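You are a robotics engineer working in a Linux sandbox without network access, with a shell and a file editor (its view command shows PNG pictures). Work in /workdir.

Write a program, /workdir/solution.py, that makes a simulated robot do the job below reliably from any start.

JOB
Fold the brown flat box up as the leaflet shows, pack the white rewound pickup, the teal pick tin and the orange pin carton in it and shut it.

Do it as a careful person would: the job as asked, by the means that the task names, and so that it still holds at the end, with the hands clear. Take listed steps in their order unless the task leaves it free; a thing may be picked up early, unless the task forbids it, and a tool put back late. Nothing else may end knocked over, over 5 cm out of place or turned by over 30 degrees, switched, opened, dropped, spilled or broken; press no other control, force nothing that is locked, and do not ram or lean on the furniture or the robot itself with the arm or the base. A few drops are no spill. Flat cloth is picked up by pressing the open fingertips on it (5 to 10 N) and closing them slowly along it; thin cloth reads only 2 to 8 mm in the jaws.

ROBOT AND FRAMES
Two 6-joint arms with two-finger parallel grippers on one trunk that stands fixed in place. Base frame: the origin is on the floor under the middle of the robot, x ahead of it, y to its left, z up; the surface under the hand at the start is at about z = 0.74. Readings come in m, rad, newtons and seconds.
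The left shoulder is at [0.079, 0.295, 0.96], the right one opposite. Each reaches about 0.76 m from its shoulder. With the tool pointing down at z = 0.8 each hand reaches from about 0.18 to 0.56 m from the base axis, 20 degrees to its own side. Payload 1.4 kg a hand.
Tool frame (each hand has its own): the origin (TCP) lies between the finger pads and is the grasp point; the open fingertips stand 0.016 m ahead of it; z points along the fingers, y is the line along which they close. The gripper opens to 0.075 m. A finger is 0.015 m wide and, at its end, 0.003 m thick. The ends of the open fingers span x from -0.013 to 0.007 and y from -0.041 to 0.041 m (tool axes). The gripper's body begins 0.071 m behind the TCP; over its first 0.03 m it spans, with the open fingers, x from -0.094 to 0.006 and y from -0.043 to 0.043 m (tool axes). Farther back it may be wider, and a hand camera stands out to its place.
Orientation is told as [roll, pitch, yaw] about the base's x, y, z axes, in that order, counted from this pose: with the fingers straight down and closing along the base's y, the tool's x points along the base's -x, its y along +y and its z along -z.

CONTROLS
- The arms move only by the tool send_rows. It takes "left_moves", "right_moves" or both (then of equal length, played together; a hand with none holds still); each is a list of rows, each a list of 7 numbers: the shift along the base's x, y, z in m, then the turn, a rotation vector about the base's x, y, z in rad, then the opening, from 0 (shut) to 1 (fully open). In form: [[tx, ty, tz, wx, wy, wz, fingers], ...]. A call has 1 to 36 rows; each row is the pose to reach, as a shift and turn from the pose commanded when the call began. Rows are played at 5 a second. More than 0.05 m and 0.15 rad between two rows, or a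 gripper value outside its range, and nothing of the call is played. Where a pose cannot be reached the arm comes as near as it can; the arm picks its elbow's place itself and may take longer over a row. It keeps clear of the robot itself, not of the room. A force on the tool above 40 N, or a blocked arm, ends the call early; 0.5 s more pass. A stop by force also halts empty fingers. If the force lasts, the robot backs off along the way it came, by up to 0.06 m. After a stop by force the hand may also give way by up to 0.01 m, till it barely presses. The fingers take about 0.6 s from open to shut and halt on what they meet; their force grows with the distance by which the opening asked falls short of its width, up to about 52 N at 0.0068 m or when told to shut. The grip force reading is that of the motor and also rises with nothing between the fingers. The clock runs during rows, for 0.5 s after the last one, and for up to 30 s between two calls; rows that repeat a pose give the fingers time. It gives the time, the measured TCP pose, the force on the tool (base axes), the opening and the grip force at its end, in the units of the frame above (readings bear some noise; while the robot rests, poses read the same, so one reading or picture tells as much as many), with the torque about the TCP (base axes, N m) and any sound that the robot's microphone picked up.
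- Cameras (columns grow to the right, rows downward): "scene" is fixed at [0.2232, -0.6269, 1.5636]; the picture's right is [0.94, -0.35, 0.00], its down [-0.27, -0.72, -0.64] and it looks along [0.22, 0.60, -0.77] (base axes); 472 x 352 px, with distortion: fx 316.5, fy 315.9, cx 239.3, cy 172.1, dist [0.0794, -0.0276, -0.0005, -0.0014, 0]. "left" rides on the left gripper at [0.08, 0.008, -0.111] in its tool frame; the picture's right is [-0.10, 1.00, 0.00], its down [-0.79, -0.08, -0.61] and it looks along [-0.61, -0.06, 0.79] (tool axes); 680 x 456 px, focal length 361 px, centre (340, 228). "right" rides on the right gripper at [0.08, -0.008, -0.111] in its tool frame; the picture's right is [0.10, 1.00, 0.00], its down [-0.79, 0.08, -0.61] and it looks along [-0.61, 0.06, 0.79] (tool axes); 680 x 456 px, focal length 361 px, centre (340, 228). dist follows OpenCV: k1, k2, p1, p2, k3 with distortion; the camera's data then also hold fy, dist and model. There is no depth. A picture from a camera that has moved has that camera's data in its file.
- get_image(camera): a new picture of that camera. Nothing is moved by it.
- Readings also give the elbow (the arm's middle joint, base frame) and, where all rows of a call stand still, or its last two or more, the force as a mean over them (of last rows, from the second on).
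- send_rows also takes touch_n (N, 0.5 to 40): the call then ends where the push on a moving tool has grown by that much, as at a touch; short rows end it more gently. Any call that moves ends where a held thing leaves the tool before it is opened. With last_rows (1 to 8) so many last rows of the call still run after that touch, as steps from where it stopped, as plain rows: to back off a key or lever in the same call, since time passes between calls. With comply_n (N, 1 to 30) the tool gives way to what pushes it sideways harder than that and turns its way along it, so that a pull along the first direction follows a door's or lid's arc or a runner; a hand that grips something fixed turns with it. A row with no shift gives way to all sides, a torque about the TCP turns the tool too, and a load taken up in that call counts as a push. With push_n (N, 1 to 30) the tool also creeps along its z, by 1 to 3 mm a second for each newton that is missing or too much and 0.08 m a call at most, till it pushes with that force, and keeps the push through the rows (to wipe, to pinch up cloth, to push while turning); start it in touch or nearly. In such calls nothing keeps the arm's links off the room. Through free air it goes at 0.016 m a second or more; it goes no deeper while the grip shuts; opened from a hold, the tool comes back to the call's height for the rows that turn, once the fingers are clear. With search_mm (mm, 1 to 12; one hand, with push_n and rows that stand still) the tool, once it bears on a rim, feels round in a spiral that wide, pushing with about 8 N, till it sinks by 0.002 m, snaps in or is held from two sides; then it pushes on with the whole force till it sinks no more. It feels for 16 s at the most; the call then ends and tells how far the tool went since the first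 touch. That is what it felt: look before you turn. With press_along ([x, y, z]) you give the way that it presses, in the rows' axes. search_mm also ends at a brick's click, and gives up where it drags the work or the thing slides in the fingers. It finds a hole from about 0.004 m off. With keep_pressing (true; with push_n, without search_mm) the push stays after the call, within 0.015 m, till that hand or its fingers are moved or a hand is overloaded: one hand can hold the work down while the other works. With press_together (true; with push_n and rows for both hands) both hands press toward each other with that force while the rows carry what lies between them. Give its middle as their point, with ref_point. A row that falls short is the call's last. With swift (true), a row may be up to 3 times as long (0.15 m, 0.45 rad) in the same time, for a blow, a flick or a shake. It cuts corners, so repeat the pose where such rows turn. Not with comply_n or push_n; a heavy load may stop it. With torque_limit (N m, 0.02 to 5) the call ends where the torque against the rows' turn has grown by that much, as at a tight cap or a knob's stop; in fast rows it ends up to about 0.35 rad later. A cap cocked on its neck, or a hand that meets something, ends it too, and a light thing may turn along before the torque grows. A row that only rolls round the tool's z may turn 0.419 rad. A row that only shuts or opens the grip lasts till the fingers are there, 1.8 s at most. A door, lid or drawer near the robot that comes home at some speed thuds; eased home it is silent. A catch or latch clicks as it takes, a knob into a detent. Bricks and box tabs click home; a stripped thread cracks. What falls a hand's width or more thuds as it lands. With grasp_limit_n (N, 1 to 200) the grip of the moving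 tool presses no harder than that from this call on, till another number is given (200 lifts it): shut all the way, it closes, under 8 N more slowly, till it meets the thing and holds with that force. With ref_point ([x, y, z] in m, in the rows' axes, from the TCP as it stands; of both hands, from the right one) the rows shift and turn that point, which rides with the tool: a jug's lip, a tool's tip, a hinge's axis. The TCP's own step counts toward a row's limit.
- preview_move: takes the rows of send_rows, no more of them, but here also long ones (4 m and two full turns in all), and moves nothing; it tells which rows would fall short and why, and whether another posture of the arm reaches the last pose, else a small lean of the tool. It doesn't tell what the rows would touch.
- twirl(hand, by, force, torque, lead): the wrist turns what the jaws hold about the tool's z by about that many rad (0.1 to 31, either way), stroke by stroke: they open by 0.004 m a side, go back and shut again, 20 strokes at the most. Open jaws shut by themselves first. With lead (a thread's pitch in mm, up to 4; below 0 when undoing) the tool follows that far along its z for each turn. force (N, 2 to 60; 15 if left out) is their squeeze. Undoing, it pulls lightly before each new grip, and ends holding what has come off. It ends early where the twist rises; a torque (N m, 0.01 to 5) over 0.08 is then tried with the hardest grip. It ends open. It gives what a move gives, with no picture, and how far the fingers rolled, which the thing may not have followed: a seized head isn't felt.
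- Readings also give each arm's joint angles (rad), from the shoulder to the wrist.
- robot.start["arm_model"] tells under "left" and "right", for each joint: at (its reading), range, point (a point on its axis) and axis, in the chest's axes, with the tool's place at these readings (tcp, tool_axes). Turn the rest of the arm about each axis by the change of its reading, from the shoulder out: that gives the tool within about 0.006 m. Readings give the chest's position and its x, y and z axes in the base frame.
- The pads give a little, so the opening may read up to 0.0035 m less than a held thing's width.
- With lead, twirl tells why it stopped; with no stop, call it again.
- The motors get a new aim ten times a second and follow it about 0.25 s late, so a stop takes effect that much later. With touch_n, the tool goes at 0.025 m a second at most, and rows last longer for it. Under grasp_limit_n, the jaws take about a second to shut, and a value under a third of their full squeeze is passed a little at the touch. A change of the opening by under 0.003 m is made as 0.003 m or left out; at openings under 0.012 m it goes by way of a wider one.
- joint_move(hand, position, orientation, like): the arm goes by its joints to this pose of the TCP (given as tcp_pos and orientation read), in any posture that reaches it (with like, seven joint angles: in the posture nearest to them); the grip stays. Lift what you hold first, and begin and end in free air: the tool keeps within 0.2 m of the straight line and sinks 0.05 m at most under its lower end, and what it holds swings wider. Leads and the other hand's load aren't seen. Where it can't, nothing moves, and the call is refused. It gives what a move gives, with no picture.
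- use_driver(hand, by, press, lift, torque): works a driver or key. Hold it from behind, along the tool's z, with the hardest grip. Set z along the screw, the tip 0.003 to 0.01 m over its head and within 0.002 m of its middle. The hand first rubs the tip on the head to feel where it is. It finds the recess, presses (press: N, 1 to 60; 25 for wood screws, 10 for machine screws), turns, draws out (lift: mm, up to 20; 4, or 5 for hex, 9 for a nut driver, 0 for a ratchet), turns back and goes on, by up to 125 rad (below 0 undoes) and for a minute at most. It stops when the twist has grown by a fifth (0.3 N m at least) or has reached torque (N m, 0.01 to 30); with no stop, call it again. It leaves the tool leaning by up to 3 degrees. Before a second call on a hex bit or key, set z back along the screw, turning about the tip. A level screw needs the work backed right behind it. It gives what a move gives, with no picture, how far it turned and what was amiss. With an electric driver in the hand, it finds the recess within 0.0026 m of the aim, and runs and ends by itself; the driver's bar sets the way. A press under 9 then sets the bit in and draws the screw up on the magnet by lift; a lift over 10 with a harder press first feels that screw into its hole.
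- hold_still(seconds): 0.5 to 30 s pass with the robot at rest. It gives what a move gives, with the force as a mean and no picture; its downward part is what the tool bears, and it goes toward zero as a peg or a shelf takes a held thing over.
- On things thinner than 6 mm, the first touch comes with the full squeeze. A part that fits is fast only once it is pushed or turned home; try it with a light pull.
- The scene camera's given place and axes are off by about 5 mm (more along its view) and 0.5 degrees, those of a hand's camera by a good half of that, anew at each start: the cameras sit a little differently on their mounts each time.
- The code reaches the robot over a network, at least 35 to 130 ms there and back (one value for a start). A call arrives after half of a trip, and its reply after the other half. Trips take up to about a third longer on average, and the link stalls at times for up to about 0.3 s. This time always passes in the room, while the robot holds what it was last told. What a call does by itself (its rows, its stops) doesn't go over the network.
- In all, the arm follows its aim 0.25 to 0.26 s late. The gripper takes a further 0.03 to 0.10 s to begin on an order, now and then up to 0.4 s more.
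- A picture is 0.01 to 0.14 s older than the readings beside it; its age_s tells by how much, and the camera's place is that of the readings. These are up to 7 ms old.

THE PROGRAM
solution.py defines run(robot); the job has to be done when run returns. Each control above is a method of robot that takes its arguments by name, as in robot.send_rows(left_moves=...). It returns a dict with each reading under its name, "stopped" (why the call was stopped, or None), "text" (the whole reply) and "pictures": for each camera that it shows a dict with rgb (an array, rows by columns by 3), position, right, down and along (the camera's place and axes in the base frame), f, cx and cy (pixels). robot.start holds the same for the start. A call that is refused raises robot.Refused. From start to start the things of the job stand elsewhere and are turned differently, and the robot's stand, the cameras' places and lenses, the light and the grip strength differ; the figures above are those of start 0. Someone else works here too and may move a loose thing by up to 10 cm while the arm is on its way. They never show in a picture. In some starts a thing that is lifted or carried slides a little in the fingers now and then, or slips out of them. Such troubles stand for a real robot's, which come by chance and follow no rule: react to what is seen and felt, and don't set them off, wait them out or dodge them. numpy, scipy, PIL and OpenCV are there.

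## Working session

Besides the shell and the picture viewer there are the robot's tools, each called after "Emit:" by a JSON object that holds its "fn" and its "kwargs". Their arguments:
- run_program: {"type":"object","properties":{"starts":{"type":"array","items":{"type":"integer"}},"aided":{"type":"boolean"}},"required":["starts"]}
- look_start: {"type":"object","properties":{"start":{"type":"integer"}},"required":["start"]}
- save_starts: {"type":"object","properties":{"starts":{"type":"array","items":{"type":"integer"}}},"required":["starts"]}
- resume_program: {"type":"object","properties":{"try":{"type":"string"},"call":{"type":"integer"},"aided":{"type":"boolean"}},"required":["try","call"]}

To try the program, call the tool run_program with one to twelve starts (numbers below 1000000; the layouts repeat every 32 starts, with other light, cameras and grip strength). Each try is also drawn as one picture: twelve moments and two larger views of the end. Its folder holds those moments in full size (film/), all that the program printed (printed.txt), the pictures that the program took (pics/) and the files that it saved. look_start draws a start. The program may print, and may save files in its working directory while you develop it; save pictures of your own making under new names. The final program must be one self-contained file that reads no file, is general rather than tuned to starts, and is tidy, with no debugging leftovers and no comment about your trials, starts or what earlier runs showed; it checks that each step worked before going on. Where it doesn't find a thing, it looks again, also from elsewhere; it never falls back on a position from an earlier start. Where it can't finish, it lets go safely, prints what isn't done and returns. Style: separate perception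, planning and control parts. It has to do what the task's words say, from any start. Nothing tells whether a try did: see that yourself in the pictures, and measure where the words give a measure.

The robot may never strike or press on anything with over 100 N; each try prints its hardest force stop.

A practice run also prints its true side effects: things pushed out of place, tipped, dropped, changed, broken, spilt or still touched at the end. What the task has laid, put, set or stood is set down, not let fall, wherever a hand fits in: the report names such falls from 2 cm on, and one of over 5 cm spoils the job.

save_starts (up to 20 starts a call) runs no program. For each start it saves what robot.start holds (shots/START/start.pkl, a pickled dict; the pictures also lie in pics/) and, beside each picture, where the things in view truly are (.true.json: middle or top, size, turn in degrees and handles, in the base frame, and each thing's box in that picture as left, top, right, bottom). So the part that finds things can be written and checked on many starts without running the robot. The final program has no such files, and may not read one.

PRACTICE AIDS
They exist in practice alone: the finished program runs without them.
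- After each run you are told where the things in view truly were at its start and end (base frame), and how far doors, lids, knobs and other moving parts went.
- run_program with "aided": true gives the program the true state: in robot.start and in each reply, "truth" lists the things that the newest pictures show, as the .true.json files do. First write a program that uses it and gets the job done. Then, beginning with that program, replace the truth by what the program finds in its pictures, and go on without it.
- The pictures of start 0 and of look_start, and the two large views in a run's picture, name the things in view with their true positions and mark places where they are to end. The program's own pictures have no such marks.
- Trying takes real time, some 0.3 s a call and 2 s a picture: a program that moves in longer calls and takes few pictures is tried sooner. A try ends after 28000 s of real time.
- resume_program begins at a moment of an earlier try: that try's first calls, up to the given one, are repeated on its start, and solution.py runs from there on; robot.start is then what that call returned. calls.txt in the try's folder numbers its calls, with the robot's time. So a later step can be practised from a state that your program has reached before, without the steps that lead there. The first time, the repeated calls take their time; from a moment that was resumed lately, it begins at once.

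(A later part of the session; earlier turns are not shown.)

```bash
cd /workdir; ls dev runs | head -100; wc -l dev/*.py
```

```text
dev:
__pycache__
ba.py
base.py
cal1.py
clear.py
col.py
fake.py
flat.py
g1.py
h.py
k1.py
lg.py
m0.py
m1.py
m2.py
mont.py
p0_geo.py
p1_vis.py
p2_ctl.py
p3_job.py
p4_run.py
r1.py
stiff.py
t_find.py
top.py
zoom.py

runs:
002_start1
004_start0
005_start0
006_start0
007_start23
008_start23
009_start23
010_start23
011_start23
012_start23
013_start23
014_start23
015_start23
016_start23
017_start23
018_start23
019_start23
020_start23
021_start23
022_start23
023_start23
024_start23
025_start23
026_start23
027_start23
028_start23
029_start23
030_start23
031_start23
032_start23
033_start23
034_start23
035_start23
036_start23
037_start23
   29 dev/ba.py
   65 dev/base.py
   22 dev/cal1.py
   27 dev/clear.py
   14 dev/col.py
   33 dev/fake.py
   66 dev/flat.py
   17 dev/g1.py
   77 dev/h.py
   13 dev/k1.py
    6 dev/lg.py
   21 dev/m0.py
    9 dev/m1.py
   15 dev/m2.py
   11 dev/mont.py
  196 dev/p0_geo.py
  221 dev/p1_vis.py
  215 dev/p2_ctl.py
  178 dev/p3_job.py
  124 dev/p4_run.py
   16 dev/r1.py
   29 dev/stiff.py
   15 dev/t_find.py
   19 dev/top.py
    8 dev/zoom.py
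 1446 total
```

```bash
cd /workdir/dev; cat p0_geo.py p2_ctl.py
```

```text
"""Folds a flat mailer box, packs three small things in it and shuts it."""
import cv2
import numpy as np
from scipy.ndimage import map_coordinates
from scipy.optimize import least_squares
from scipy.spatial.transform import Rotation

# ============================================================================
# Geometry: poses, the box, the hand and the arm
# ============================================================================

MM = 0.001
DEG = np.pi / 180
TABLE_Z = 0.74
CARD = 3 * MM
X, Y, Z = np.eye(3)
TOOL_DOWN = np.diag([-1.0, 1.0, -1.0])
HANDS = ("left", "right")


def turn(vector):
    """The matrix of a rotation vector."""
    return cv2.Rodrigues(np.asarray(vector, float).reshape(3, 1))[0]


def turn_vector(matrix):
    return Rotation.from_matrix(matrix).as_rotvec()


def pose(position=(0, 0, 0), rotation=None):
    result = np.eye(4)
    result[:3, 3] = position
    if rotation is not None:
        result[:3, :3] = rotation
    return result


def inverse(frame):
    return pose(-frame[:3, :3].T @ frame[:3, 3], frame[:3, :3].T)


def apply(frame, points):
    return np.asarray(points, float) @ frame[:3, :3].T + frame[:3, 3]


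def about(point, vector):
    """The motion that turns by a rotation vector about a point."""
    rotation = turn(vector)
    return pose(np.asarray(point) - rotation @ point, rotation)


def blend(first, second, share):
    swing = turn_vector(second[:3, :3] @ first[:3, :3].T)
    return pose(first[:3, 3] + share * (second[:3, 3] - first[:3, 3]), turn(share * swing) @ first[:3, :3])


def on_table(x, y, yaw):
    return pose((x, y, TABLE_Z), turn(yaw * Z))


def yaw_of(frame):
    return np.arctan2(frame[1, 0], frame[0, 0])


def wrap(angle, period=2 * np.pi):
    return (angle + period / 2) % period - period / 2


def unit(vector):
    return vector / np.linalg.norm(vector, axis=-1, keepdims=True)


class Panel:
    """One stiff piece of the blank, in the flat blank's frame (mm).

    The frame lies on the table under the middle of the box's floor: x runs to
    the right along the long walls and y toward the lid.
    """

    def __init__(self, parent, hinge, axis, outline, creases):
        self.parent = parent
        self.hinge = np.array([*hinge, 1.5]) * MM
        self.axis = np.array(axis, float)
        self.outline = np.array(outline, float) * MM
        self.creases = creases


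def make_panels():
    def both_halves(half):
        return half + [(-x, y) for x, y in half[::-1]]

    panels = {
        "floor": Panel(None, (0, 0), X, both_halves([(96.5, -56.6), (96.5, 56.6)]), (0, 1, 2, 3)),
        "front": Panel("floor", (0, -56.6), -X, both_halves([(98, -99.7), (98, -56.6)]), (1, 3)),
        "top": Panel("front", (0, -99.7), -X, both_halves([(94, -106.5), (94.3, -99.7)]), (1, 3)),
        "inner": Panel("top", (0, -106.5), -X, both_halves(
            [(36, -147.7), (38, -150.7), (69, -150.7), (71, -147.7), (91, -147.7), (94, -106.5)]), (5,)),
        "back": Panel("floor", (0, 56.6), X, both_halves([(96.5, 56.6), (96.5, 99.8)]), (1, 3)),
        "lid": Panel("back", (0, 99.8), X, both_halves([(92, 99.8), (92, 202.6)]), (0, 1, 2, 3)),
        "flap": Panel("lid", (0, 202.6), X, both_halves([(88, 202.6), (76, 238.2)]), (3,)),
    }
    for name, s in (("right", 1), ("left", -1)):
        def sided(outline, s=s):
            return [(s * x, y) for x, y in outline]

        panels[name + " side"] = Panel("floor", (s * 96.5, 0), -s * Y, sided(
            [(96.5, -53), (139.9, -53), (139.9, 53), (96.5, 53)]), (0, 2, 3))
        panels[name + " front ear"] = Panel(name + " side", (0, -53), -X, sided(
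            [(100, -53), (100, -109.1), (128.1, -109.1), (138, -89.4), (138, -53)]), (4,))
        panels[name + " back ear"] = Panel(name + " side", (0, 53), X, sided(
            [(99.6, 53), (99.6, 104.1), (128.1, 104.1), (138, 84.1), (138, 53)]), (4,))
        panels[name + " wing"] = Panel("lid", (s * 92, 0), -s * Y, sided(
            [(92, 107.9), (100.5, 109.6), (109.7, 116.1), (119.1, 129.2), (127.5, 145.4), (127.5, 183.1),
             (92, 196.8)]), (6,))
    return panels


PANELS = make_panels()
SLOTS = [np.array([(s * 35, -52.5), (s * 72, -52.5), (s * 72, -47.1), (s * 35, -47.1)]) * MM for s in (1, -1)]


def panel_frames(angles):
    """For each panel, the motion from its place in the flat blank to its folded place."""
    frames = {}
    for name, panel in PANELS.items():
        fold = about(panel.hinge, panel.axis * angles.get(name, 0.0))
        frames[name] = frames[panel.parent] @ fold if panel.parent else fold
    return frames


def finger_edges(width=0.0):
    """Points along the long edges of both fingers, in the tool's frame."""
    z = np.arange(16.0, -50.0, -1.0)
    slanted = np.interp(z, [-50, -45, -35, -20, 0, 16], [-98, -75, -52, -36, -17, -4])
    thickness = np.interp(z, [-60, -30, -10, 0, 16], [27, 14, 7, 5, 2.5])
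    return np.concatenate([np.c_[x, side * (y * MM + width / 2) / MM, z] * MM for side in (-1, 1)
                           for x in (slanted, 0 * z + 7) for y in (0 * z, thickness)])


def within(outline, points):
    """Which points lie inside a convex outline."""
    hull = cv2.convexHull(np.float32(outline / MM))[:, 0] * MM
    sides, offsets = np.roll(hull, -1, 0) - hull, points[:, None, :2] - hull
    return (sides[:, 0] * offsets[..., 1] - sides[:, 1] * offsets[..., 0] >= 0).all(1)


def outer_gap(name, frame, points):
    """The least distance of the points over a panel from its outer face."""
    local = apply(inverse(frame), points)
    over = within(PANELS[name].outline, local)
    return -local[over, 2].max() if over.any() else np.inf


class Chain:
    """Forward and inverse kinematics of one arm, as its motors reckon them."""

    JOINTS = [0, 1, 3, 4, 5, 6]

    def __init__(self, start, hand):
        model = start["arm_model"][hand]
        chest = np.array(start["chest position"])
        self.home = np.array(model["at"])[self.JOINTS]
        self.limits = np.array(model["range"])[self.JOINTS]
        self.points = np.array(model["point"])[self.JOINTS] + chest
        self.axes = unit(np.array(model["axis"])[self.JOINTS])
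        self.tool = pose(np.array(model["tcp"]) + chest,
                         Rotation.from_matrix(np.array(model["tool_axes"]).T).as_matrix())

    def links(self, joints):
        """The tool's pose and a point and the direction of each joint's axis."""
        frame, points, axes = np.eye(4), [], []
        for point, axis, change in zip(self.points, self.axes, joints - self.home):
            points.append(apply(frame, point))
            axes.append(frame[:3, :3] @ axis)
            frame = frame @ about(point, axis * change)
        return frame @ self.tool, np.array(points), np.array(axes)

    def forward(self, joints):
        return self.links(joints)[0]

    def solve(self, goal, joints):
        """The joint angles nearest to the goal, and by how much they miss it."""
        for _ in range(30):
            tool, points, axes = self.links(joints)
            error = np.r_[goal[:3, 3] - tool[:3, 3], 0.2 * turn_vector(goal[:3, :3] @ tool[:3, :3].T)]
            if np.abs(error).max() < 2e-5:
                break
            jacobian = np.vstack([np.cross(axes, tool[:3, 3] - points).T, 0.2 * axes.T])
            step = np.linalg.solve(jacobian.T @ jacobian + 1e-5 * np.eye(6), jacobian.T @ error)
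            joints = np.clip(joints + step * min(1.0, 0.4 / np.abs(step).max()), *self.limits.T)
        return joints, np.linalg.norm(error)

    def margin(self, joints):
        return np.minimum(joints - self.limits[:, 0], self.limits[:, 1] - joints).min()


from p1_vis import *  # DEV
# ============================================================================
# Control
# ============================================================================

OPENING = 75 * MM
TIP = np.array([1.5, 0, 16]) * MM


class GiveUp(Exception):
    """The job can't go on."""


class Arm:
    """One arm: what it was told, what it reads, and how its true pose differs from that."""

    WRIST_SAG = 0.012
    STIFFNESS = np.array([300.0, 200.0, 200.0, 17.0, 13.3, 11.5])
    FRICTION = np.array([1.0, 1.0, 0.8, 0.07, 0.03, 0.05])

    def __init__(self, start, hand):
        self.hand = hand
        self.chain = Chain(start, hand)
        self.offsets = np.zeros(6)
        self.mount = np.zeros(6)
        self.grip = min(1.0, start[hand + "_width"] / OPENING)
        self.update(start)
        self.told = self.read
        self.aim, self.effort = self.read, np.zeros(3)

    def update(self, reply):
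        orientation = Rotation.from_euler("xyz", reply[self.hand + "_orientation"]).as_matrix()
        self.read = pose(reply[self.hand + "_tcp_pos"], orientation @ TOOL_DOWN)
        self.joints = self.chain.solve(self.read, np.array(reply[self.hand + "_joint angles"])[Chain.JOINTS])[0]
        self.width = reply[self.hand + "_width"]
        self.force = np.array(reply[self.hand + "_force"])

    def bend(self, joints, offsets=None):
        """By how much the true joint angles exceed the read ones."""
        tool, points, axes = self.chain.links(joints)
        weight = apply(tool, [-0.04, 0, -0.13])
        sag = np.zeros(6)
        sag[3] = self.WRIST_SAG * axes[3] @ np.cross(weight - points[3], -12 * Z)
        return (self.offsets if offsets is None else offsets) + sag

    def true_tool(self, joints, offsets=None):
        return self.chain.forward(joints + self.bend(joints, offsets))

    def true_camera(self, shot, offsets=None, mount=None):
        on_tool = inverse(self.chain.forward(shot.joints)) @ shot.told
        return nudged(self.true_tool(shot.joints, offsets) @ on_tool, self.mount if mount is None else mount)

    @property
    def tool(self):
        """Where the tool truly is."""
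        return self.true_tool(self.joints)

    def levers(self, joints):
        """The torque in each joint for a force at the fingertips."""
        tool, points, axes = self.chain.links(joints)
        return np.cross(axes, apply(tool, TIP) - points)

    @property
    def push(self):
        """The force with which the fingertips push, judged by how far the joints trail their aims."""
        torques = (self.chain.solve(self.told, self.joints)[0] - self.joints) * self.STIFFNESS
        return np.linalg.lstsq(self.levers(self.joints) / self.FRICTION[:, None], torques / self.FRICTION, None)[0]

    def order_for(self, goal, effort, joints):
        """The pose to tell so that the tool pushes with an effort at a true pose.

        Also gives the joint angles there, and by how much the arm falls short of it.
        """
        bend = self.bend(joints)
        true, miss = self.chain.solve(goal, joints + bend)
        joints = true - self.bend(true - bend)
        told = joints + self.levers(joints) @ effort / self.STIFFNESS
        return self.chain.forward(told), joints, miss + max(0.0, -self.chain.margin(told)) * 0.2


class Rig:
    """The two arms and the cameras."""

    def __init__(self, robot):
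        self.robot = robot
        self.arms = {hand: Arm(robot.start, hand) for hand in HANDS}
        self.reply = robot.start
        self.heard = []

    def take(self, reply):
        self.reply = reply
        for arm in self.arms.values():
            arm.update(reply)
        self.heard += [line for line in reply["text"].splitlines() if "sound" in line or "click" in line]

    def shot_of(self, camera, picture):
        if camera not in self.arms:
            return Shot(picture)
        shot = Shot(picture, camera, self.arms[camera].joints)
        shot.camera = self.arms[camera].true_camera(shot)
        return shot

    def look(self, camera):
        return self.shot_of(camera, self.robot.get_image(camera=camera)["pictures"][camera])

    def wait(self, seconds=0.5):
        self.take(self.robot.hold_still(seconds=seconds))

    def move(self, step=0.03, swing=0.12, rest=0, limits=None, **paths):
        """Takes the hands through lists of waypoints, in step with each other. Gives why it was stopped, or None."""
        now = {hand: Way(self.arms[hand].aim, self.arms[hand].grip * OPENING, self.arms[hand].effort) for hand in paths}
        rows = {hand: [] for hand in paths}
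        for index in range(max(map(len, paths.values()))):
            goals = {hand: path[index].after(now[hand]) if index < len(path) else now[hand]
                     for hand, path in paths.items()}
            count = max(now[hand].rows_to(goals[hand], step, swing) for hand in paths)
            for hand in paths:
                rows[hand] += [now[hand].toward(goals[hand], k / count) for k in range(1, count + 1)]
            now = goals
        orders = {hand: self.orders(hand, rows[hand] + rows[hand][-1:] * rest) for hand in paths}
        for first in range(0, len(next(iter(orders.values()))), 36):
            stopped = self.send({hand: order[first:first + 36] for hand, order in orders.items()}, limits or {})
            if stopped:
                return stopped
        return None

    def orders(self, hand, ways):
        arm, joints, result = self.arms[hand], self.arms[hand].joints, []
        for way in ways:
            order, joints, miss = arm.order_for(way.pose, way.effort, joints)
            if miss > 0.004:
                raise GiveUp(f"the {hand} arm can't reach {np.round(way.pose[:3, 3], 3)}")
            result.append((order, way))
        return result

    def send(self, orders, limits):
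        moves = {}
        for hand, order in orders.items():
            told = self.arms[hand].told
            moves[hand + "_moves"] = [[*map(float, goal[:3, 3] - told[:3, 3]),
                                       *map(float, turn_vector(goal[:3, :3] @ told[:3, :3].T)),
                                       float(np.clip(way.width / OPENING, 0, 1))] for goal, way in order]
        reply = self.robot.send_rows(**moves, **limits)
        self.take(reply)
        for hand, order in orders.items():
            arm = self.arms[hand]
            arm.told, way = order[-1]
            arm.aim, arm.grip, arm.effort = way.pose, way.width / OPENING, way.effort
            if reply["stopped"]:
                arm.told, arm.aim, arm.effort = arm.read, arm.tool, np.zeros(3)
        return reply["stopped"]


class Way:
    """A waypoint: the tool's true pose, its opening and the force that it pushes with. None keeps a value."""

    def __init__(self, pose=None, width=None, effort=(0.0, 0.0, 0.0)):
        self.pose, self.width, self.effort = pose, width, np.array(effort, float)

    def after(self, last):
        return Way(last.pose if self.pose is None else self.pose, last.width if self.width is None else self.width,
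                   self.effort)

    def toward(self, goal, share):
        return Way(blend(self.pose, goal.pose, share), self.width + share * (goal.width - self.width),
                   self.effort + share * (goal.effort - self.effort))

    def rows_to(self, goal, step, swing):
        force = np.linalg.norm(goal.effort - self.effort)
        shift = np.linalg.norm(goal.pose[:3, 3] - self.pose[:3, 3])
        angle = np.linalg.norm(turn_vector(goal.pose[:3, :3] @ self.pose[:3, :3].T))
        return int(np.ceil(max(1, shift / step + force / 15, force / 4, angle / swing + force / 8,
                               abs(goal.width - self.width) / (0.35 * OPENING)) - 1e-3))


def hand_pose(tip, yaw=0.0, lean=(0.0, 0.0), finger=0.0):
    """The tool's pose with a fingertip at a point.

    The hand is turned by yaw, and then its top leans over by the vector lean (rad) about that fingertip.
    finger is the tip's place along the closing line.
    """
    rotation = turn(np.cross(Z, [*lean, 0.0])) @ turn(yaw * Z) @ TOOL_DOWN
    return pose(np.asarray(tip) - rotation @ (TIP + finger * Y), rotation)


def calibrate(rig, fits):
    """Fits both arms' joint offsets and camera mounts to views of the blank, and gives the blank's pose."""
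    guess = fits[0].box
    start = np.array([*guess[:2, 3], yaw_of(guess)])
    prior = np.r_[[0.015, 0.015, 0.03, 0.06, 0.06, 0.06], [0.005] * 3, [0.0025] * 3]
    slack = np.diag(np.r_[[0.003] * 3, [0.0007] * 3] ** 2)
    weights = [np.linalg.cholesky(np.linalg.inv(np.linalg.inv(fit.information) + slack)).T for fit in fits]

    def split(x):
        return {hand: x[12 * i:12 * i + 12] * prior for i, hand in enumerate(HANDS)}, on_table(*(start + 0.02 * x[24:]))

    def residuals(x):
        errors, box = split(x)
        result = [x[:24]]
        for fit, weight in zip(fits, weights):
            error = errors[fit.shot.hand]
            seen = rig.arms[fit.shot.hand].true_camera(fit.shot, error[:6], error[6:]) @ fit.view
            gap = inverse(box) @ seen
            result.append(weight @ np.r_[turn_vector(gap[:3, :3]), gap[:3, 3]])
        return np.concatenate(result)

    solution = least_squares(residuals, np.zeros(27), loss="soft_l1", f_scale=2.0, max_nfev=20)
    errors, box = split(solution.x)
    for hand, error in errors.items():
        arm = rig.arms[hand]
        arm.offsets, arm.mount = error[:6], error[6:]
        arm.aim = arm.true_tool(arm.chain.solve(arm.told, arm.joints)[0])
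    return box, np.abs(solution.fun[24:]).reshape(-1, 6).max(1)
```

```bash
cd /workdir/dev; cat p3_job.py p4_run.py
```

```text
from p2_ctl import *  # DEV
# ============================================================================
# Planning: hand paths in the box's frame, in mm, degrees and newtons
# ============================================================================

SIDE_OF = {"left": -1, "right": 1}
OTHER = {"left": "right", "right": "left"}
SHUT_FINGERS = finger_edges()


def cos_sin(degrees):
    return np.cos(degrees * DEG), np.sin(degrees * DEG)


class Site:
    """The box's place, with an extra lean of the hand toward its shoulder for a longer reach."""

    def __init__(self, box, ease=(0.0, 0.0)):
        self.box, self.ease = box, np.array(ease, float)

    def way(self, tip, heading=0.0, lean=(0.0, 0.0), effort=(0.0, 0.0, 0.0), width=0.0, finger=0.0):
        """A waypoint for a fingertip. At heading 0 the fingers' slanted edges face the lid."""
        hand = hand_pose(np.array(tip) * MM, (heading + 90) * DEG, (self.ease + lean) * DEG, finger * MM)
        return Way(self.box @ hand, width * MM, self.box[:3, :3] @ np.array(effort, float))

    def tip_of(self, arm, finger=0.0):
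        return apply(inverse(self.box) @ arm.tool, TIP + finger * MM * Y) / MM

    def against(self, name, angles, spot, heading=0.0, lean=(0.0, 0.0), push=0.0, gap=0.0):
        """The shut fingers on a panel's outer face, with their tips over a spot of the flat blank."""
        frame = panel_frames({key: angle * DEG for key, angle in angles.items()})[name]
        tip, inward = apply(frame, np.array([*spot, 0.0]) * MM) / MM, frame[:3, 2]
        fingers = apply(self.way(tip, heading, lean).pose, SHUT_FINGERS)
        shift = min(outer_gap(name, self.box @ frame, fingers) / MM, 0.0) - gap
        return self.way(tip + shift * inward, heading, lean, push * inward)


def raised(way, height):
    return Way(pose(height * MM * Z) @ way.pose, way.width)


def steps(first, last, size):
    return np.linspace(first, last, int(round(abs(last - first) / size)) + 1)


class Hold:
    """One hand's shut fingers pressing the blank on the mat, leaning away from the other hand."""

    def __init__(self, site, hand, spot, force, heading=0.0, lean=20.0):
        self.site, self.hand, self.spot, self.force = site, hand, spot, force
        self.heading, self.lean = heading, (SIDE_OF[hand] * lean, 0.0)

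    def over(self, height):
        return self.site.way((*self.spot, height), self.heading, self.lean)

    def down(self, counter=(0.0, 0.0)):
        return self.site.way((*self.spot, 2.0), self.heading, self.lean, (*counter, -self.force))


class Flap:
    """A side or a wing that lies flat, to be folded up and over by one hand's shut fingers."""

    def __init__(self, site, side, hinge, depth, moment):
        self.site, self.depth, self.moment = site, depth, moment
        self.hinge, self.inward = np.array([side * hinge[0], hinge[1], 1.5]), -side * X

    def way(self, ahead, up, lean=0.0, effort=(0.0, 0.0)):
        return self.site.way(self.hinge + ahead * self.inward + up * Z, 0.0, -lean * self.inward[:2],
                             effort[0] * self.inward + effort[1] * Z)

    def place_of(self, arm):
        offset = self.site.tip_of(arm) - self.hinge
        return offset @ self.inward, offset[2]

    def beside(self, up, down_force=0.0):
        return self.way(-self.depth - 8, up, 0, (0, -down_force))

    def slide_in(self, up, press):
        """Along the mat against the free edge."""
        return [self.beside(up, 3), self.way(-self.depth - 2, up, 0, (3, -4)),
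                self.way(-self.depth + 3, up, 0, (press, -6))]

    def caught(self, start, angle, press):
        """The free edge sticks to the fingertips by friction and goes with them along its arc."""
        c, s = cos_sin(angle)
        lift = self.moment / self.depth * min(1.0, angle / 20)
        return self.way(start[0] + self.depth * (1 - c), start[1] + self.depth * s, 0,
                        (press * c + lift * s, lift * c - press * s))

    def on_edge(self, angle, press, share=1.0, lean=28.0, above_tip=8.0):
        """The free edge rests on the leaning fingers' face, pressed toward the hinge so that it doesn't slip."""
        (c, s), (lean_c, lean_s) = cos_sin(angle), cos_sin(lean)
        half, lift = 2.5 + 0.16 * above_tip, share * self.moment / self.depth
        return self.way(-self.depth * c - 1.5 * s + above_tip * lean_s - half * lean_c,
                        self.depth * s - 1.5 * c - above_tip * lean_c - half * lean_s,
                        lean, (lift * s + press * c, lift * c - press * s))

    def on_face(self, angle, push=0.0):
        """The fingertips push on the outer face."""
        c, s = cos_sin(angle)
        lean, radius = np.interp(angle, [80, 110], [28, 10]), self.depth - 9
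        stand_off = 1.5 + 2.5 * abs(cos_sin(angle + lean - 90)[0])
        return self.way(-radius * c - stand_off * s, radius * s - stand_off * c, lean, (push * s, push * c))

    def hook_and_turn(self):
        """From the end of the catch: let go, get under the edge that stays raised, and take it past upright."""
        push = 0.65 * self.moment / (self.depth - 9)
        return ([self.way(-self.depth - 7, 0.6 * self.depth), self.way(-self.depth - 10, 4, 28), self.on_edge(16, 0, 0)]
                + [self.on_edge(angle, np.interp(angle, [20, 65], [6, 0])) for angle in steps(20, 75, 7)]
                + [self.on_face(angle, push) for angle in steps(80, 130, 12)])

    def let_back(self, peak):
        return [self.on_face(angle) for angle in steps(peak - 10, 70, 20)] + [self.way(-25, 75, 20)]


def ear_way(site, hand, stroke, angle, push=0.0):
    """The shut fingers low on a standing ear, leaning away from it so that they don't tilt the side.

    The wrist can't follow a front ear in one go, so that takes a first and a second stroke.
    """
    side, end = SIDE_OF[hand], stroke.split()[0]
    if end == "back":
        heading, lean = 0.0, (side * np.interp(angle, [60, 120], [24, -4]), 0.0)
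    else:
        c, s = cos_sin(max(angle, 0))
        heading = -side * np.clip(angle, 0, 40) if stroke == "front first" else side * min(180 - angle, 130)
        slope = 20 if stroke == "front first" else np.interp(angle, [20, 50, 90], [30, 18, 14])
        lean = (side * slope * c, -slope * s)
    return site.against(f"{hand} {end} ear", {f"{hand} side": 88, f"{hand} {end} ear": angle},
                        (side * 108, 91 if end == "back" else -92), heading, lean, push)


class Front:
    """The front wall with its top and the inner wall, which are raised together and then rolled in."""

    HINGE, MOMENT, CATCH = -56.6, 330.0, -138.0

    def __init__(self, site, hand):
        self.site, self.side = site, SIDE_OF[hand]

    def by_edge(self, x, y, z, lean=3.0, press=0.0, effort=(0.0, 0.0)):
        return self.site.way((self.side * x, y, z), -10 * self.side, (self.side * lean, 0), (-self.side * press, *effort))

    def beside(self, up, down_force=0.0):
        return self.by_edge(101, self.CATCH, up, effort=(0, -down_force))

    def slide_in(self, up, press):
        return [self.beside(up, 4), self.by_edge(94, self.CATCH, up, 3, 3, (0, -5)),
                self.by_edge(91, self.CATCH, up, 3, press, (0, -7))]

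    def caught(self, start, angle, press, away=0.0):
        """The inner wall's side edge sticks to the fingers' upright face by friction."""
        c, s = cos_sin(angle)
        radius = self.HINGE - start[1] + 5
        lift = self.MOMENT / radius * min(1.0, angle / 15) * (press > 0)
        return self.by_edge(abs(start[0]) + away, self.HINGE + 5 - (radius - min(1.5, angle / 13)) * c,
                            start[2] + radius * s, 14, press, (lift * s, lift * c))

    def behind(self, y, z, effort=(0.0, 0.0), width=0.0):
        """The jaws across the wall, with the tip of the finger that is nearer to the lid at a point."""
        return self.site.way((self.side * 36, y, z), self.side * 90, (self.side * 20, 0), (0, *effort), width,
                             -self.side * width / 2)

    def pushed_up(self, angle, push=0.0):
        c, s = cos_sin(angle)
        return self.behind(self.HINGE - 91 * c - 1.5 * s - 4.7, 91 * s - 1.5 * c - 12, (push * s, push * c))

    def rolled(self, roll, push, slack=None):
        """A fingertip on the inner wall's face. With slack, the other finger is that far from the front wall."""
        top = min(max(roll / 2, roll - 12), 90)
        frame = panel_frames({"front": 91 * DEG, "top": top * DEG, "inner": (roll - top) * DEG})["inner"]
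        _, y, z = apply(frame, np.array([0, -139.5, 0]) * MM) / MM
        y -= 2.5 * np.clip((100 - roll) / 20, 0, 1)
        effort = push * frame[1:3, 2] * (np.clip((90 - roll) / 30, 0, 1), 1)
        return self.behind(y, z, effort, 0.0 if slack is None else max(0.0, y + 58.1 + slack))

    def astride(self, z, width):
        return self.behind(-53.2 + width / 2, z, width=width)
from p3_job import *  # DEV
# ============================================================================
# The job, step by step
# ============================================================================

SET_TIME = 4.5


class Job:
    def __init__(self, robot):
        self.rig = Rig(robot)
        self.box = None
        self.angles = {}

    def note(self, *args):  # DEV
        pass  # DEV

    def slipped(self, hand):
        """Whether a hand has run away from its aim, as it does when what it pushes on gets away."""
        arm = self.rig.arms[hand]
        return np.linalg.norm(apply(arm.tool, TIP) - apply(arm.aim, TIP)) > 12 * MM

    def fold_over(self, hand, flap, hold, peak, last_push):
        """Creases a flat side or wing far past upright, so that it springs back to upright."""
        rig, arm = self.rig, self.rig.arms[hand]
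        for press in (13, 17):
            rig.move(**{hand: [flap.beside(80), flap.beside(12)], hold.hand: [hold.over(80), hold.over(12)]})
            rig.move(**{hand: [flap.beside(-3, 4)], hold.hand: [hold.down()]}, step=0.012)
            counter = hold.down(-0.5 * press * flap.inward[:2])
            rig.move(**{hand: flap.slide_in(flap.place_of(arm)[1], press), hold.hand: [hold.down()] * 2 + [counter]},
                     step=0.005)
            self.note("push", hand)  # DEV
            start = flap.place_of(arm)
            rig.move(**{hand: [flap.caught(start, angle, press - 1) for angle in steps(0, 42, 6)]}, rest=3)
            self.note("caught", hand)  # DEV
            if not self.slipped(hand):
                break
        else:
            raise GiveUp("a flap slips off the fingers")
        rig.move(**{hand: flap.hook_and_turn(), hold.hand: [hold.down()]}, step=0.012)
        self.note("turned", hand)  # DEV
        rig.move(**{hand: [flap.on_face(angle, np.interp(angle, [130, peak], [4, last_push]))
                           for angle in steps(135, peak, 6)]})
        self.note("peak", hand)  # DEV
        rig.wait(SET_TIME)
        self.note("held", hand)  # DEV
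        rig.move(**{hand: flap.let_back(peak)})
        rig.move(**{hold.hand: [hold.over(2), hold.over(80)]})
        self.note("folded", hand)  # DEV

    def raise_side(self, hand):
        site, side = Site(self.box), SIDE_OF[hand]
        self.fold_over(hand, Flap(site, side, (96.5, 0), 43.4, 180), Hold(site, OTHER[hand], (-side * 50, 0), 20),
                       160, 14)

    def turn_ears(self, hand):
        rig, site, side = self.rig, Site(self.box), SIDE_OF[hand]
        hold = Hold(Site(self.box, (0, -10)), OTHER[hand], (-side * 55, 140), 12)
        rig.move(**{hand: [site.way((side * 125, -80, 80))], hold.hand: [hold.over(80)]})
        rig.move(**{hold.hand: [hold.over(12), hold.down()]})
        for stroke, first, peak, last in (("front first", -40, 60, 20), ("front second", 20, 148, 70)):
            self.ear_stroke(site, hand, stroke, first, peak, last)
        on_floor = Hold(site, OTHER[hand], (-side * 55, -10), 12)
        rig.move(**{hand: [site.way((side * 125, 0, 80))],
                    hold.hand: [hold.over(2), hold.over(70), on_floor.over(70), on_floor.over(12), on_floor.down()]})
        self.ear_stroke(site, hand, "back", -40, 143, 60)
        nudge = [site.against(hand + " side", {hand + " side": angle}, (side * 128, 0), 0, (side * 20, 0), push)
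                 for angle, push in ((70, 0), (94, 1.5))]
        rig.move(**{hand: [raised(nudge[0], 45), *nudge, nudge[1], nudge[0], raised(nudge[0], 50)]}, step=0.02)
        rig.move(**{hold.hand: [on_floor.over(2), on_floor.over(80)]})
        self.note("ears", hand)  # DEV

    def ear_stroke(self, site, hand, stroke, first, peak, last):
        start = ear_way(site, hand, stroke, first)
        self.rig.move(**{hand: [raised(start, 50), start] + [ear_way(site, hand, stroke, angle, 1.4)
                                                              for angle in steps(first + 10, peak, 14)]})
        self.note(stroke, hand)  # DEV
        if peak > 90:
            self.rig.wait(SET_TIME - 1)
        back = [ear_way(site, hand, stroke, angle) for angle in steps(peak - 15, last, 20)]
        self.rig.move(**{hand: back + [raised(back[-1], 50)]})

    def lift_front(self, hand):
        rig, arm, site, side = self.rig, self.rig.arms[hand], Site(self.box), SIDE_OF[hand]
        front, hold = Front(site, hand), Hold(site, OTHER[hand], (-side * 25, 5), 22, -side * 30, 25)
        for press in (9, 12):
            rig.move(**{hand: [front.beside(90), front.beside(12)], hold.hand: [hold.over(90), hold.over(12)]})
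            rig.move(**{hand: [front.beside(-3, 4)], hold.hand: [hold.down()]}, step=0.012)
            rig.move(**{hand: front.slide_in(site.tip_of(arm)[2], press),
                        hold.hand: [hold.down()] * 2 + [hold.down((side * 0.6 * press, 0))]}, step=0.005)
            self.note("push", hand)  # DEV
            start = site.tip_of(arm)
            rig.move(**{hand: [front.caught(start, angle, press) for angle in steps(0, 82, 6)]}, swing=0.07)
            self.note("caught", hand)  # DEV
            if not self.slipped(hand):
                break
        else:
            raise GiveUp("the front wall slips off the fingers")
        rig.wait(SET_TIME - 1)
        rig.move(**{hand: [front.caught(start, 82, 0), front.caught(start, 82, 0, 20)], hold.hand: [hold.down()]})
        rig.move(**{hold.hand: [hold.over(2), hold.over(12)]})
        self.note("lifted", hand)  # DEV

    def roll_front(self, hand):
        rig, site, side = self.rig, Site(self.box), SIDE_OF[hand]
        front, hold = Front(site, hand), Hold(site, OTHER[hand], (-side * 40, 16), 18, -side * 32, 25)
        start = front.pushed_up(33)
        rig.move(**{hand: [site.way((side * 120, -135, 95), side * 30, (side * 15, 0)), raised(start, 50), start],
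                    hold.hand: [hold.over(12), hold.down()]})
        rig.move(**{hand: [front.pushed_up(angle, np.interp(angle, [40, 75], [0, 2.5])) for angle in steps(40, 88, 8)]})
        self.note("up", hand)  # DEV
        for part in ([(a, 5, None) for a in steps(10, 50, 10)], [(a, 6, 6) for a in steps(60, 100, 10)],  # DEV
                     [(a, 7, 2) for a in steps(110, 130, 10)], [(a, 4, -2) for a in steps(140, 170, 10)]):  # DEV
            rig.move(**{hand: [front.rolled(*p) for p in part]})
            self.note(f"roll {part[-1][0]}", hand)  # DEV
            rig.look(hand)  # DEV
            if part[-1][0] == 100:  # DEV
                rig.move(**{hold.hand: [hold.over(2), hold.over(15), site.way((-side * 60, 30, 55), hold.heading, hold.lean),
                                        site.way((-side * 130, 40, 80), hold.heading, hold.lean)]})
                self.note("holder off", hand)  # DEV
        rig.move(**{hand: [front.astride(13, 0)]}, rest=5, limits={"grasp_limit_n": 30})
        self.note("squeezed", hand)  # DEV
        rig.move(**{hand: [front.astride(13, 30), front.astride(80, 30)]})
        self.note("front", hand)  # DEV
```

```bash
cd /workdir/dev; cat h.py fake.py clear.py; cat ../solution.py; cat ../tmp/f1.py
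```

```text
"""experiment harness"""
from p2_ctl import *
import pickle,os,time
np.set_printoptions(precision=1,suppress=True,linewidth=220)
SIGN={'left':1,'right':-1}
class Log:
    def __init__(s,robot): s.r=robot; s.start=robot.start; s.Refused=robot.Refused; s.log=[('start',{},robot.start)]; s.n=0; s.truth={}; s.eat(robot.start)
    def eat(s,o):
        s.fresh={t['name'].replace('brown flat box','').strip():t for t in o.get('truth') or []}; s.truth.update(s.fresh)
    def __getattr__(s,n):
        def f(**k):
            o=getattr(s.r,n)(**k); s.log.append((n,k,o)); s.n+=1; s.eat(o); return o
        return f
    def save(s): pickle.dump(s.log,open('log.pkl','wb'))
SHORT={'left side':'LS','right side':'RS','left front ear':'lfe','right front ear':'rfe','left back ear':'lbe','right back ear':'rbe','front wall':'FW','wall top':'top','inner wall':'IW','back wall':'BW','lid':'lid','lid flap':'flap','left lid wing':'lw','right lid wing':'rw'}
def ck(rig,name,**extra):
    pickle.dump(dict(n=rig.robot.n,arms=rig.arms,extra=extra),open(f'ck_{name}.pkl','wb')); print(f'CK {name} call {rig.robot.n}')
def restore(robot,run,name):
    d=pickle.load(open(f'/workdir/runs/{run}/ck_{name}.pkl','rb')); rig=Rig.__new__(Rig); rig.robot=robot; rig.arms=d['arms']; rig.heard=[]; rig.reply=robot.start; robot.n=d['n']
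    for a in rig.arms.values():
        if not hasattr(a,'effort'): a.effort=np.zeros(3); a.aim=a.true_tool(a.chain.solve(a.told,a.joints)[0])
    return rig,d['extra']
def rep(rig,B,tag='',hands=HANDS):
    f=rig.robot.fresh; s=f'[{rig.robot.n}] {tag}: '+' '.join(f"{v}={f[k]['now']:.0f}" for k,v in SHORT.items() if k in f and abs(f[k]['now'])>.5)
    if '' in f: b=f['']; s+=f" box{(np.array(b['centre'])*1000).round().astype(int).tolist()} {b['yaw']:.0f} t{b['tilt']}"
    for h in hands:
        a=rig.arms[h]; s+=f" |{h[0]} tip{(apply(inverse(B)@a.tool,TIP)*1000).round(1).tolist()} P{(a.push@B[:3,:3]).round(1).tolist()} w{a.width*1000:.0f}"
    if rig.reply['stopped']: s+=' STOP '+rig.reply['stopped']
    if rig.heard: s+=' '+str(rig.heard); rig.heard=[]
    print(s)
def park(h): return hand_pose((.27,SIGN[h]*.33,.96),-SIGN[h]*.3)
def views(h,c):
    s=SIGN[h]
    return [hand_pose((c[0]-.03,c[1]+s*.10,.89),-s*.9,(0,s*.15)),hand_pose((c[0]-.07,c[1]+s*.03,.92),0),hand_pose((c[0]-.06,c[1]+s*.03,.87),-s*.3,(-.35,0)),hand_pose((c[0]-.04,c[1]-s*.04,.87),s*.7,(0,s*.3))]
def setup(robot):
    rig=Rig(robot); sh=[rig.shot_of(c,robot.start['pictures'][c]) for c in ('scene','left','right')]
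    E,_=search_blank(sh,(.4,.03),.26,np.arange(0,360,5)*DEG,cell=.006)
    rig.move(left=[Way(park('left'),0)],right=[Way(park('right'),0)],step=.045); fits=[]
    for h in HANDS:
        for v in views(h,E[:2,3]):
            try: rig.move(**{h:[Way(v,0)]},step=.04,rest=1)
            except GiveUp as e: print(e); continue
            s=rig.look(h); E2,sc=search_blank([s],E[:2,3],.05,yaw_of(E)+np.arange(-12,13,2)*DEG)
            f=BoxFit(s,E2,{},np.r_[[.06]*3,[.02]*3],spans=(20,14,9,6,4,3)); fits.append(f)
        rig.move(**{h:[Way(park(h),0)]},step=.04)
    B,err=calibrate(rig,fits)
    print('fits',[(f.count,round(f.share,2)) for f in fits],err,B[:2,3]*1000,yaw_of(B)/DEG)
    for h in HANDS: print(rig.arms[h].offsets/DEG,rig.arms[h].mount*1000)
    return rig,B
def hp(B,tip,yaw=0,lean=(0,0),finger=0):
    """box frame, mm & degrees; yaw 0 = slanted edge toward lid"""
    return B@hand_pose(np.array(tip)*MM,(yaw+90)*DEG,np.array(lean)*DEG,finger*MM)
def W(B,tip,yaw=0,lean=(0,0),f=(0,0,0),w=0,finger=0):
    return Way(hp(B,tip,yaw,lean,finger),None if w is None else w*MM,B[:3,:3]@np.array(f,float))
def main(go):
    def run(robot):
        robot=Log(robot)
        try: go(robot)
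        except GiveUp as e: print('GIVEUP',e)
        finally: robot.save()
    return run
NAMES={'left side':'left side','right side':'right side','left front ear':'left front ear','right front ear':'right front ear','left back ear':'left back ear','right back ear':'right back ear','front':'front wall','top':'wall top','inner':'inner wall','back':'back wall','lid':'lid','flap':'lid flap','left wing':'left lid wing','right wing':'right lid wing'}
def true_angles(robot): return {k:robot.truth[v]['now']*DEG for k,v in NAMES.items() if v in robot.truth}
def refit(rig,h,B,angles,loose,spread=(.02,.02,.04,.005,.005,.002)):
    s=rig.look(h); f=BoxFit(s,B,{k:v*DEG for k,v in angles.items()},np.array(spread),{k:v*DEG for k,v in loose.items()},spans=(20,14,9,6,4,3))
    t=rig.robot.truth['']; Bn=on_table(*f.box[:2,3],yaw_of(f.box))
    print(f'  fit n{f.count} s{f.share:.2f}',(f.box[:3,3]*1000).round(1),round(yaw_of(f.box)/DEG,1),'true',t['centre'],t['yaw'],{k:round(f.angles[k]/DEG) for k in loose})
    return Bn,f
def devjob(robot,run=None,name=None):
    import p4_run
    class J(p4_run.Job):
        def note(s,tag,*hands): rep(s.rig,s.box,tag,hands)
        def ck(s,name): ck(s.rig,name,B=s.box,state={k:v for k,v in s.__dict__.items() if k!='rig'})
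    j=J(robot)
    if run:
        j.rig,e=restore(robot,run,name); j.__dict__.update(e.get('state',{})); j.box=e['B']
    return j
"""offline robot that tracks its aims perfectly; checks reach and clearances"""
from clear import *
from h import *
import p4_run
class FakeRig(Rig):
    def __init__(s,start):
        s.arms={h:Arm(start,h) for h in HANDS}; s.heard=[]; s.t=0; s.worst={}; s.reply={'stopped':None}
        for a in s.arms.values(): a.aim=a.tool
    def wait(s,seconds=.5): s.t+=seconds
    def look(s,c): return None
    def send(s,orders,limits):
        n=len(next(iter(orders.values()))); s.t+=n*.2+.7
        for i in range(n):
            for h,o in orders.items():
                a=s.arms[h]; told,way=o[i]
                if i and np.linalg.norm(told[:3,3]-a.told[:3,3])>.05: s.worst['ROW']=-1
                if i and np.linalg.norm(turn_vector(told[:3,:3]@a.told[:3,:3].T))>.15: s.worst['TURN']=-1
                a.joints=a.order_for(way.pose,way.effort,a.joints)[1]; a.told=told; a.aim=way.pose; a.grip=way.width/OPENING; a.effort=way.effort; a.width=way.width
                s.low(h[0]+'mg',a.chain.margin(a.joints)*100); s.low(h[0]+'ax',apply(way.pose,[-.044,0,-.084])[0]*1000-230 if apply(way.pose,[-.044,0,-.084])[2]<.96 else 99)
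                cam=apply(way.pose,[.08,0,-.111]); s.low(h[0]+'cam',cam[0]*1000-155 if cam[2]<.93 else 99)
            P={h:apply(a.aim,hand_pts(h,a.grip*OPENING)[::3]) for h,a in s.arms.items()}
            s.low('hands',cKDTree(P['left']).query(P['right'],distance_upper_bound=.1)[0].min()*1000)
        return None
    def low(s,k,v): s.worst[k]=min(s.worst.get(k,99),v)
def fakejob(B,k=23):
    st=pickle.load(open(f'/workdir/shots/{k}/start.pkl','rb'))
    class J(p4_run.Job):
        def __init__(s): s.rig=FakeRig(st); s.box=B; s.angles={}; s.lines=[]
        def note(s,tag,*h):
            bad={k:round(v) for k,v in s.rig.worst.items() if v<(10 if k[1:] in('mg',) or k=='hands' else 0)}; s.rig.worst={}
            if bad: s.lines.append(f'{tag}/{h[0][0] if h else ""}{bad}')
    j=J(); j.rig.move(left=[Way(park('left'),0)],right=[Way(park('right'),0)]); j.rig.worst={}; j.rig.t=0
    return j
from p3_job import *
from scipy.spatial import cKDTree
def boxpts(lo,hi,st=.005):
    g=[np.linspace(a,b,max(2,int((b-a)/st)+1)) for a,b in zip(lo,hi)]; P=np.stack(np.meshgrid(*g,indexing='ij'),-1)
    m=np.ones(P.shape[:3],bool); m[1:-1,1:-1,1:-1]=False; return P[m]
a=np.arange(0,6.28,.2)
CYL=np.array([[-.044+.034*np.cos(t),.034*np.sin(t),z] for t in a for z in np.arange(-.26,-.10,.008)])
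BODY=np.r_[boxpts((-.094,-.055,-.101),(.006,.055,-.071)),CYL,boxpts((-.02,-.015,-.15),(.08,.015,-.125))]
def hand_pts(hand,w):
    c=np.array([.08,.008*(1 if hand=='left' else -1),-.111]); R=turn(-.66*Y)
    cam=boxpts((-.021,-.021,-.023),(.021,.021,.003))@R.T+c
    return np.r_[finger_edges(w),boxpts((-.098,-w/2-.027,-.071),(.007,w/2+.027,-.05)),BODY,cam]
def panel_pts(name):
    o=PANELS[name].outline; lo,hi=o.min(0),o.max(0); g=np.stack(np.meshgrid(np.linspace(lo[0],hi[0],int((hi[0]-lo[0])/.003)+2),np.linspace(lo[1],hi[1],int((hi[1]-lo[1])/.003)+2)),-1).reshape(-1,2)
    c=o.mean(0); g=g[within(c+(o-c)*1.001,g)]; return np.c_[g,0*g[:,0]+.0015]
PP={n:panel_pts(n) for n in PANELS}
def clear(B,angles,ways,skip=()):
    """ways {hand:Way}; prints clearances mm"""
    P={h:apply(w.pose,hand_pts(h,w.width or 0)) for h,w in ways.items()}; out={}
    T={h:cKDTree(p) for h,p in P.items()}
    if len(P)==2: out['hands']=T['left'].query(P['right'])[0].min()
    F=panel_frames({k:v*DEG for k,v in angles.items()})
    for h in P:
        d={n:T[h].query(apply(B@F[n],PP[n]))[0].min()-.0015 for n in PANELS if (h,n) not in skip}
        n=min(d,key=d.get); out[h[0]+':'+n]=d[n]
        out[h[0]+'z']=P[h][len(finger_edges()):,2].min()-TABLE_Z
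    return {k:round(v*1000) for k,v in out.items()}
import sys; sys.path.insert(0,'/workdir/dev')
from h import *
@main
def run(robot):
    j=devjob(robot,'007_start23','cal')
    for h in HANDS: j.raise_side(h)
    j.ck('sides')
    for h in HANDS[::-1]: j.turn_ears(h)
    j.ck('ears')
    j.lift_front('right'); j.ck('lifted')
    j.roll_front('right'); j.ck('front')
import sys; sys.path.insert(0,'/workdir/dev')
from fake import *
j=fakejob(on_table(.388,-.02,-92*DEG))
for f,h in ((j.raise_side,'left'),(j.raise_side,'right'),(j.turn_ears,'right'),(j.turn_ears,'left'),(j.lift_front,'right'),(j.roll_front,'right')):
    f(h); print(f.__name__,round(j.rig.t),j.lines); j.lines=[]
```

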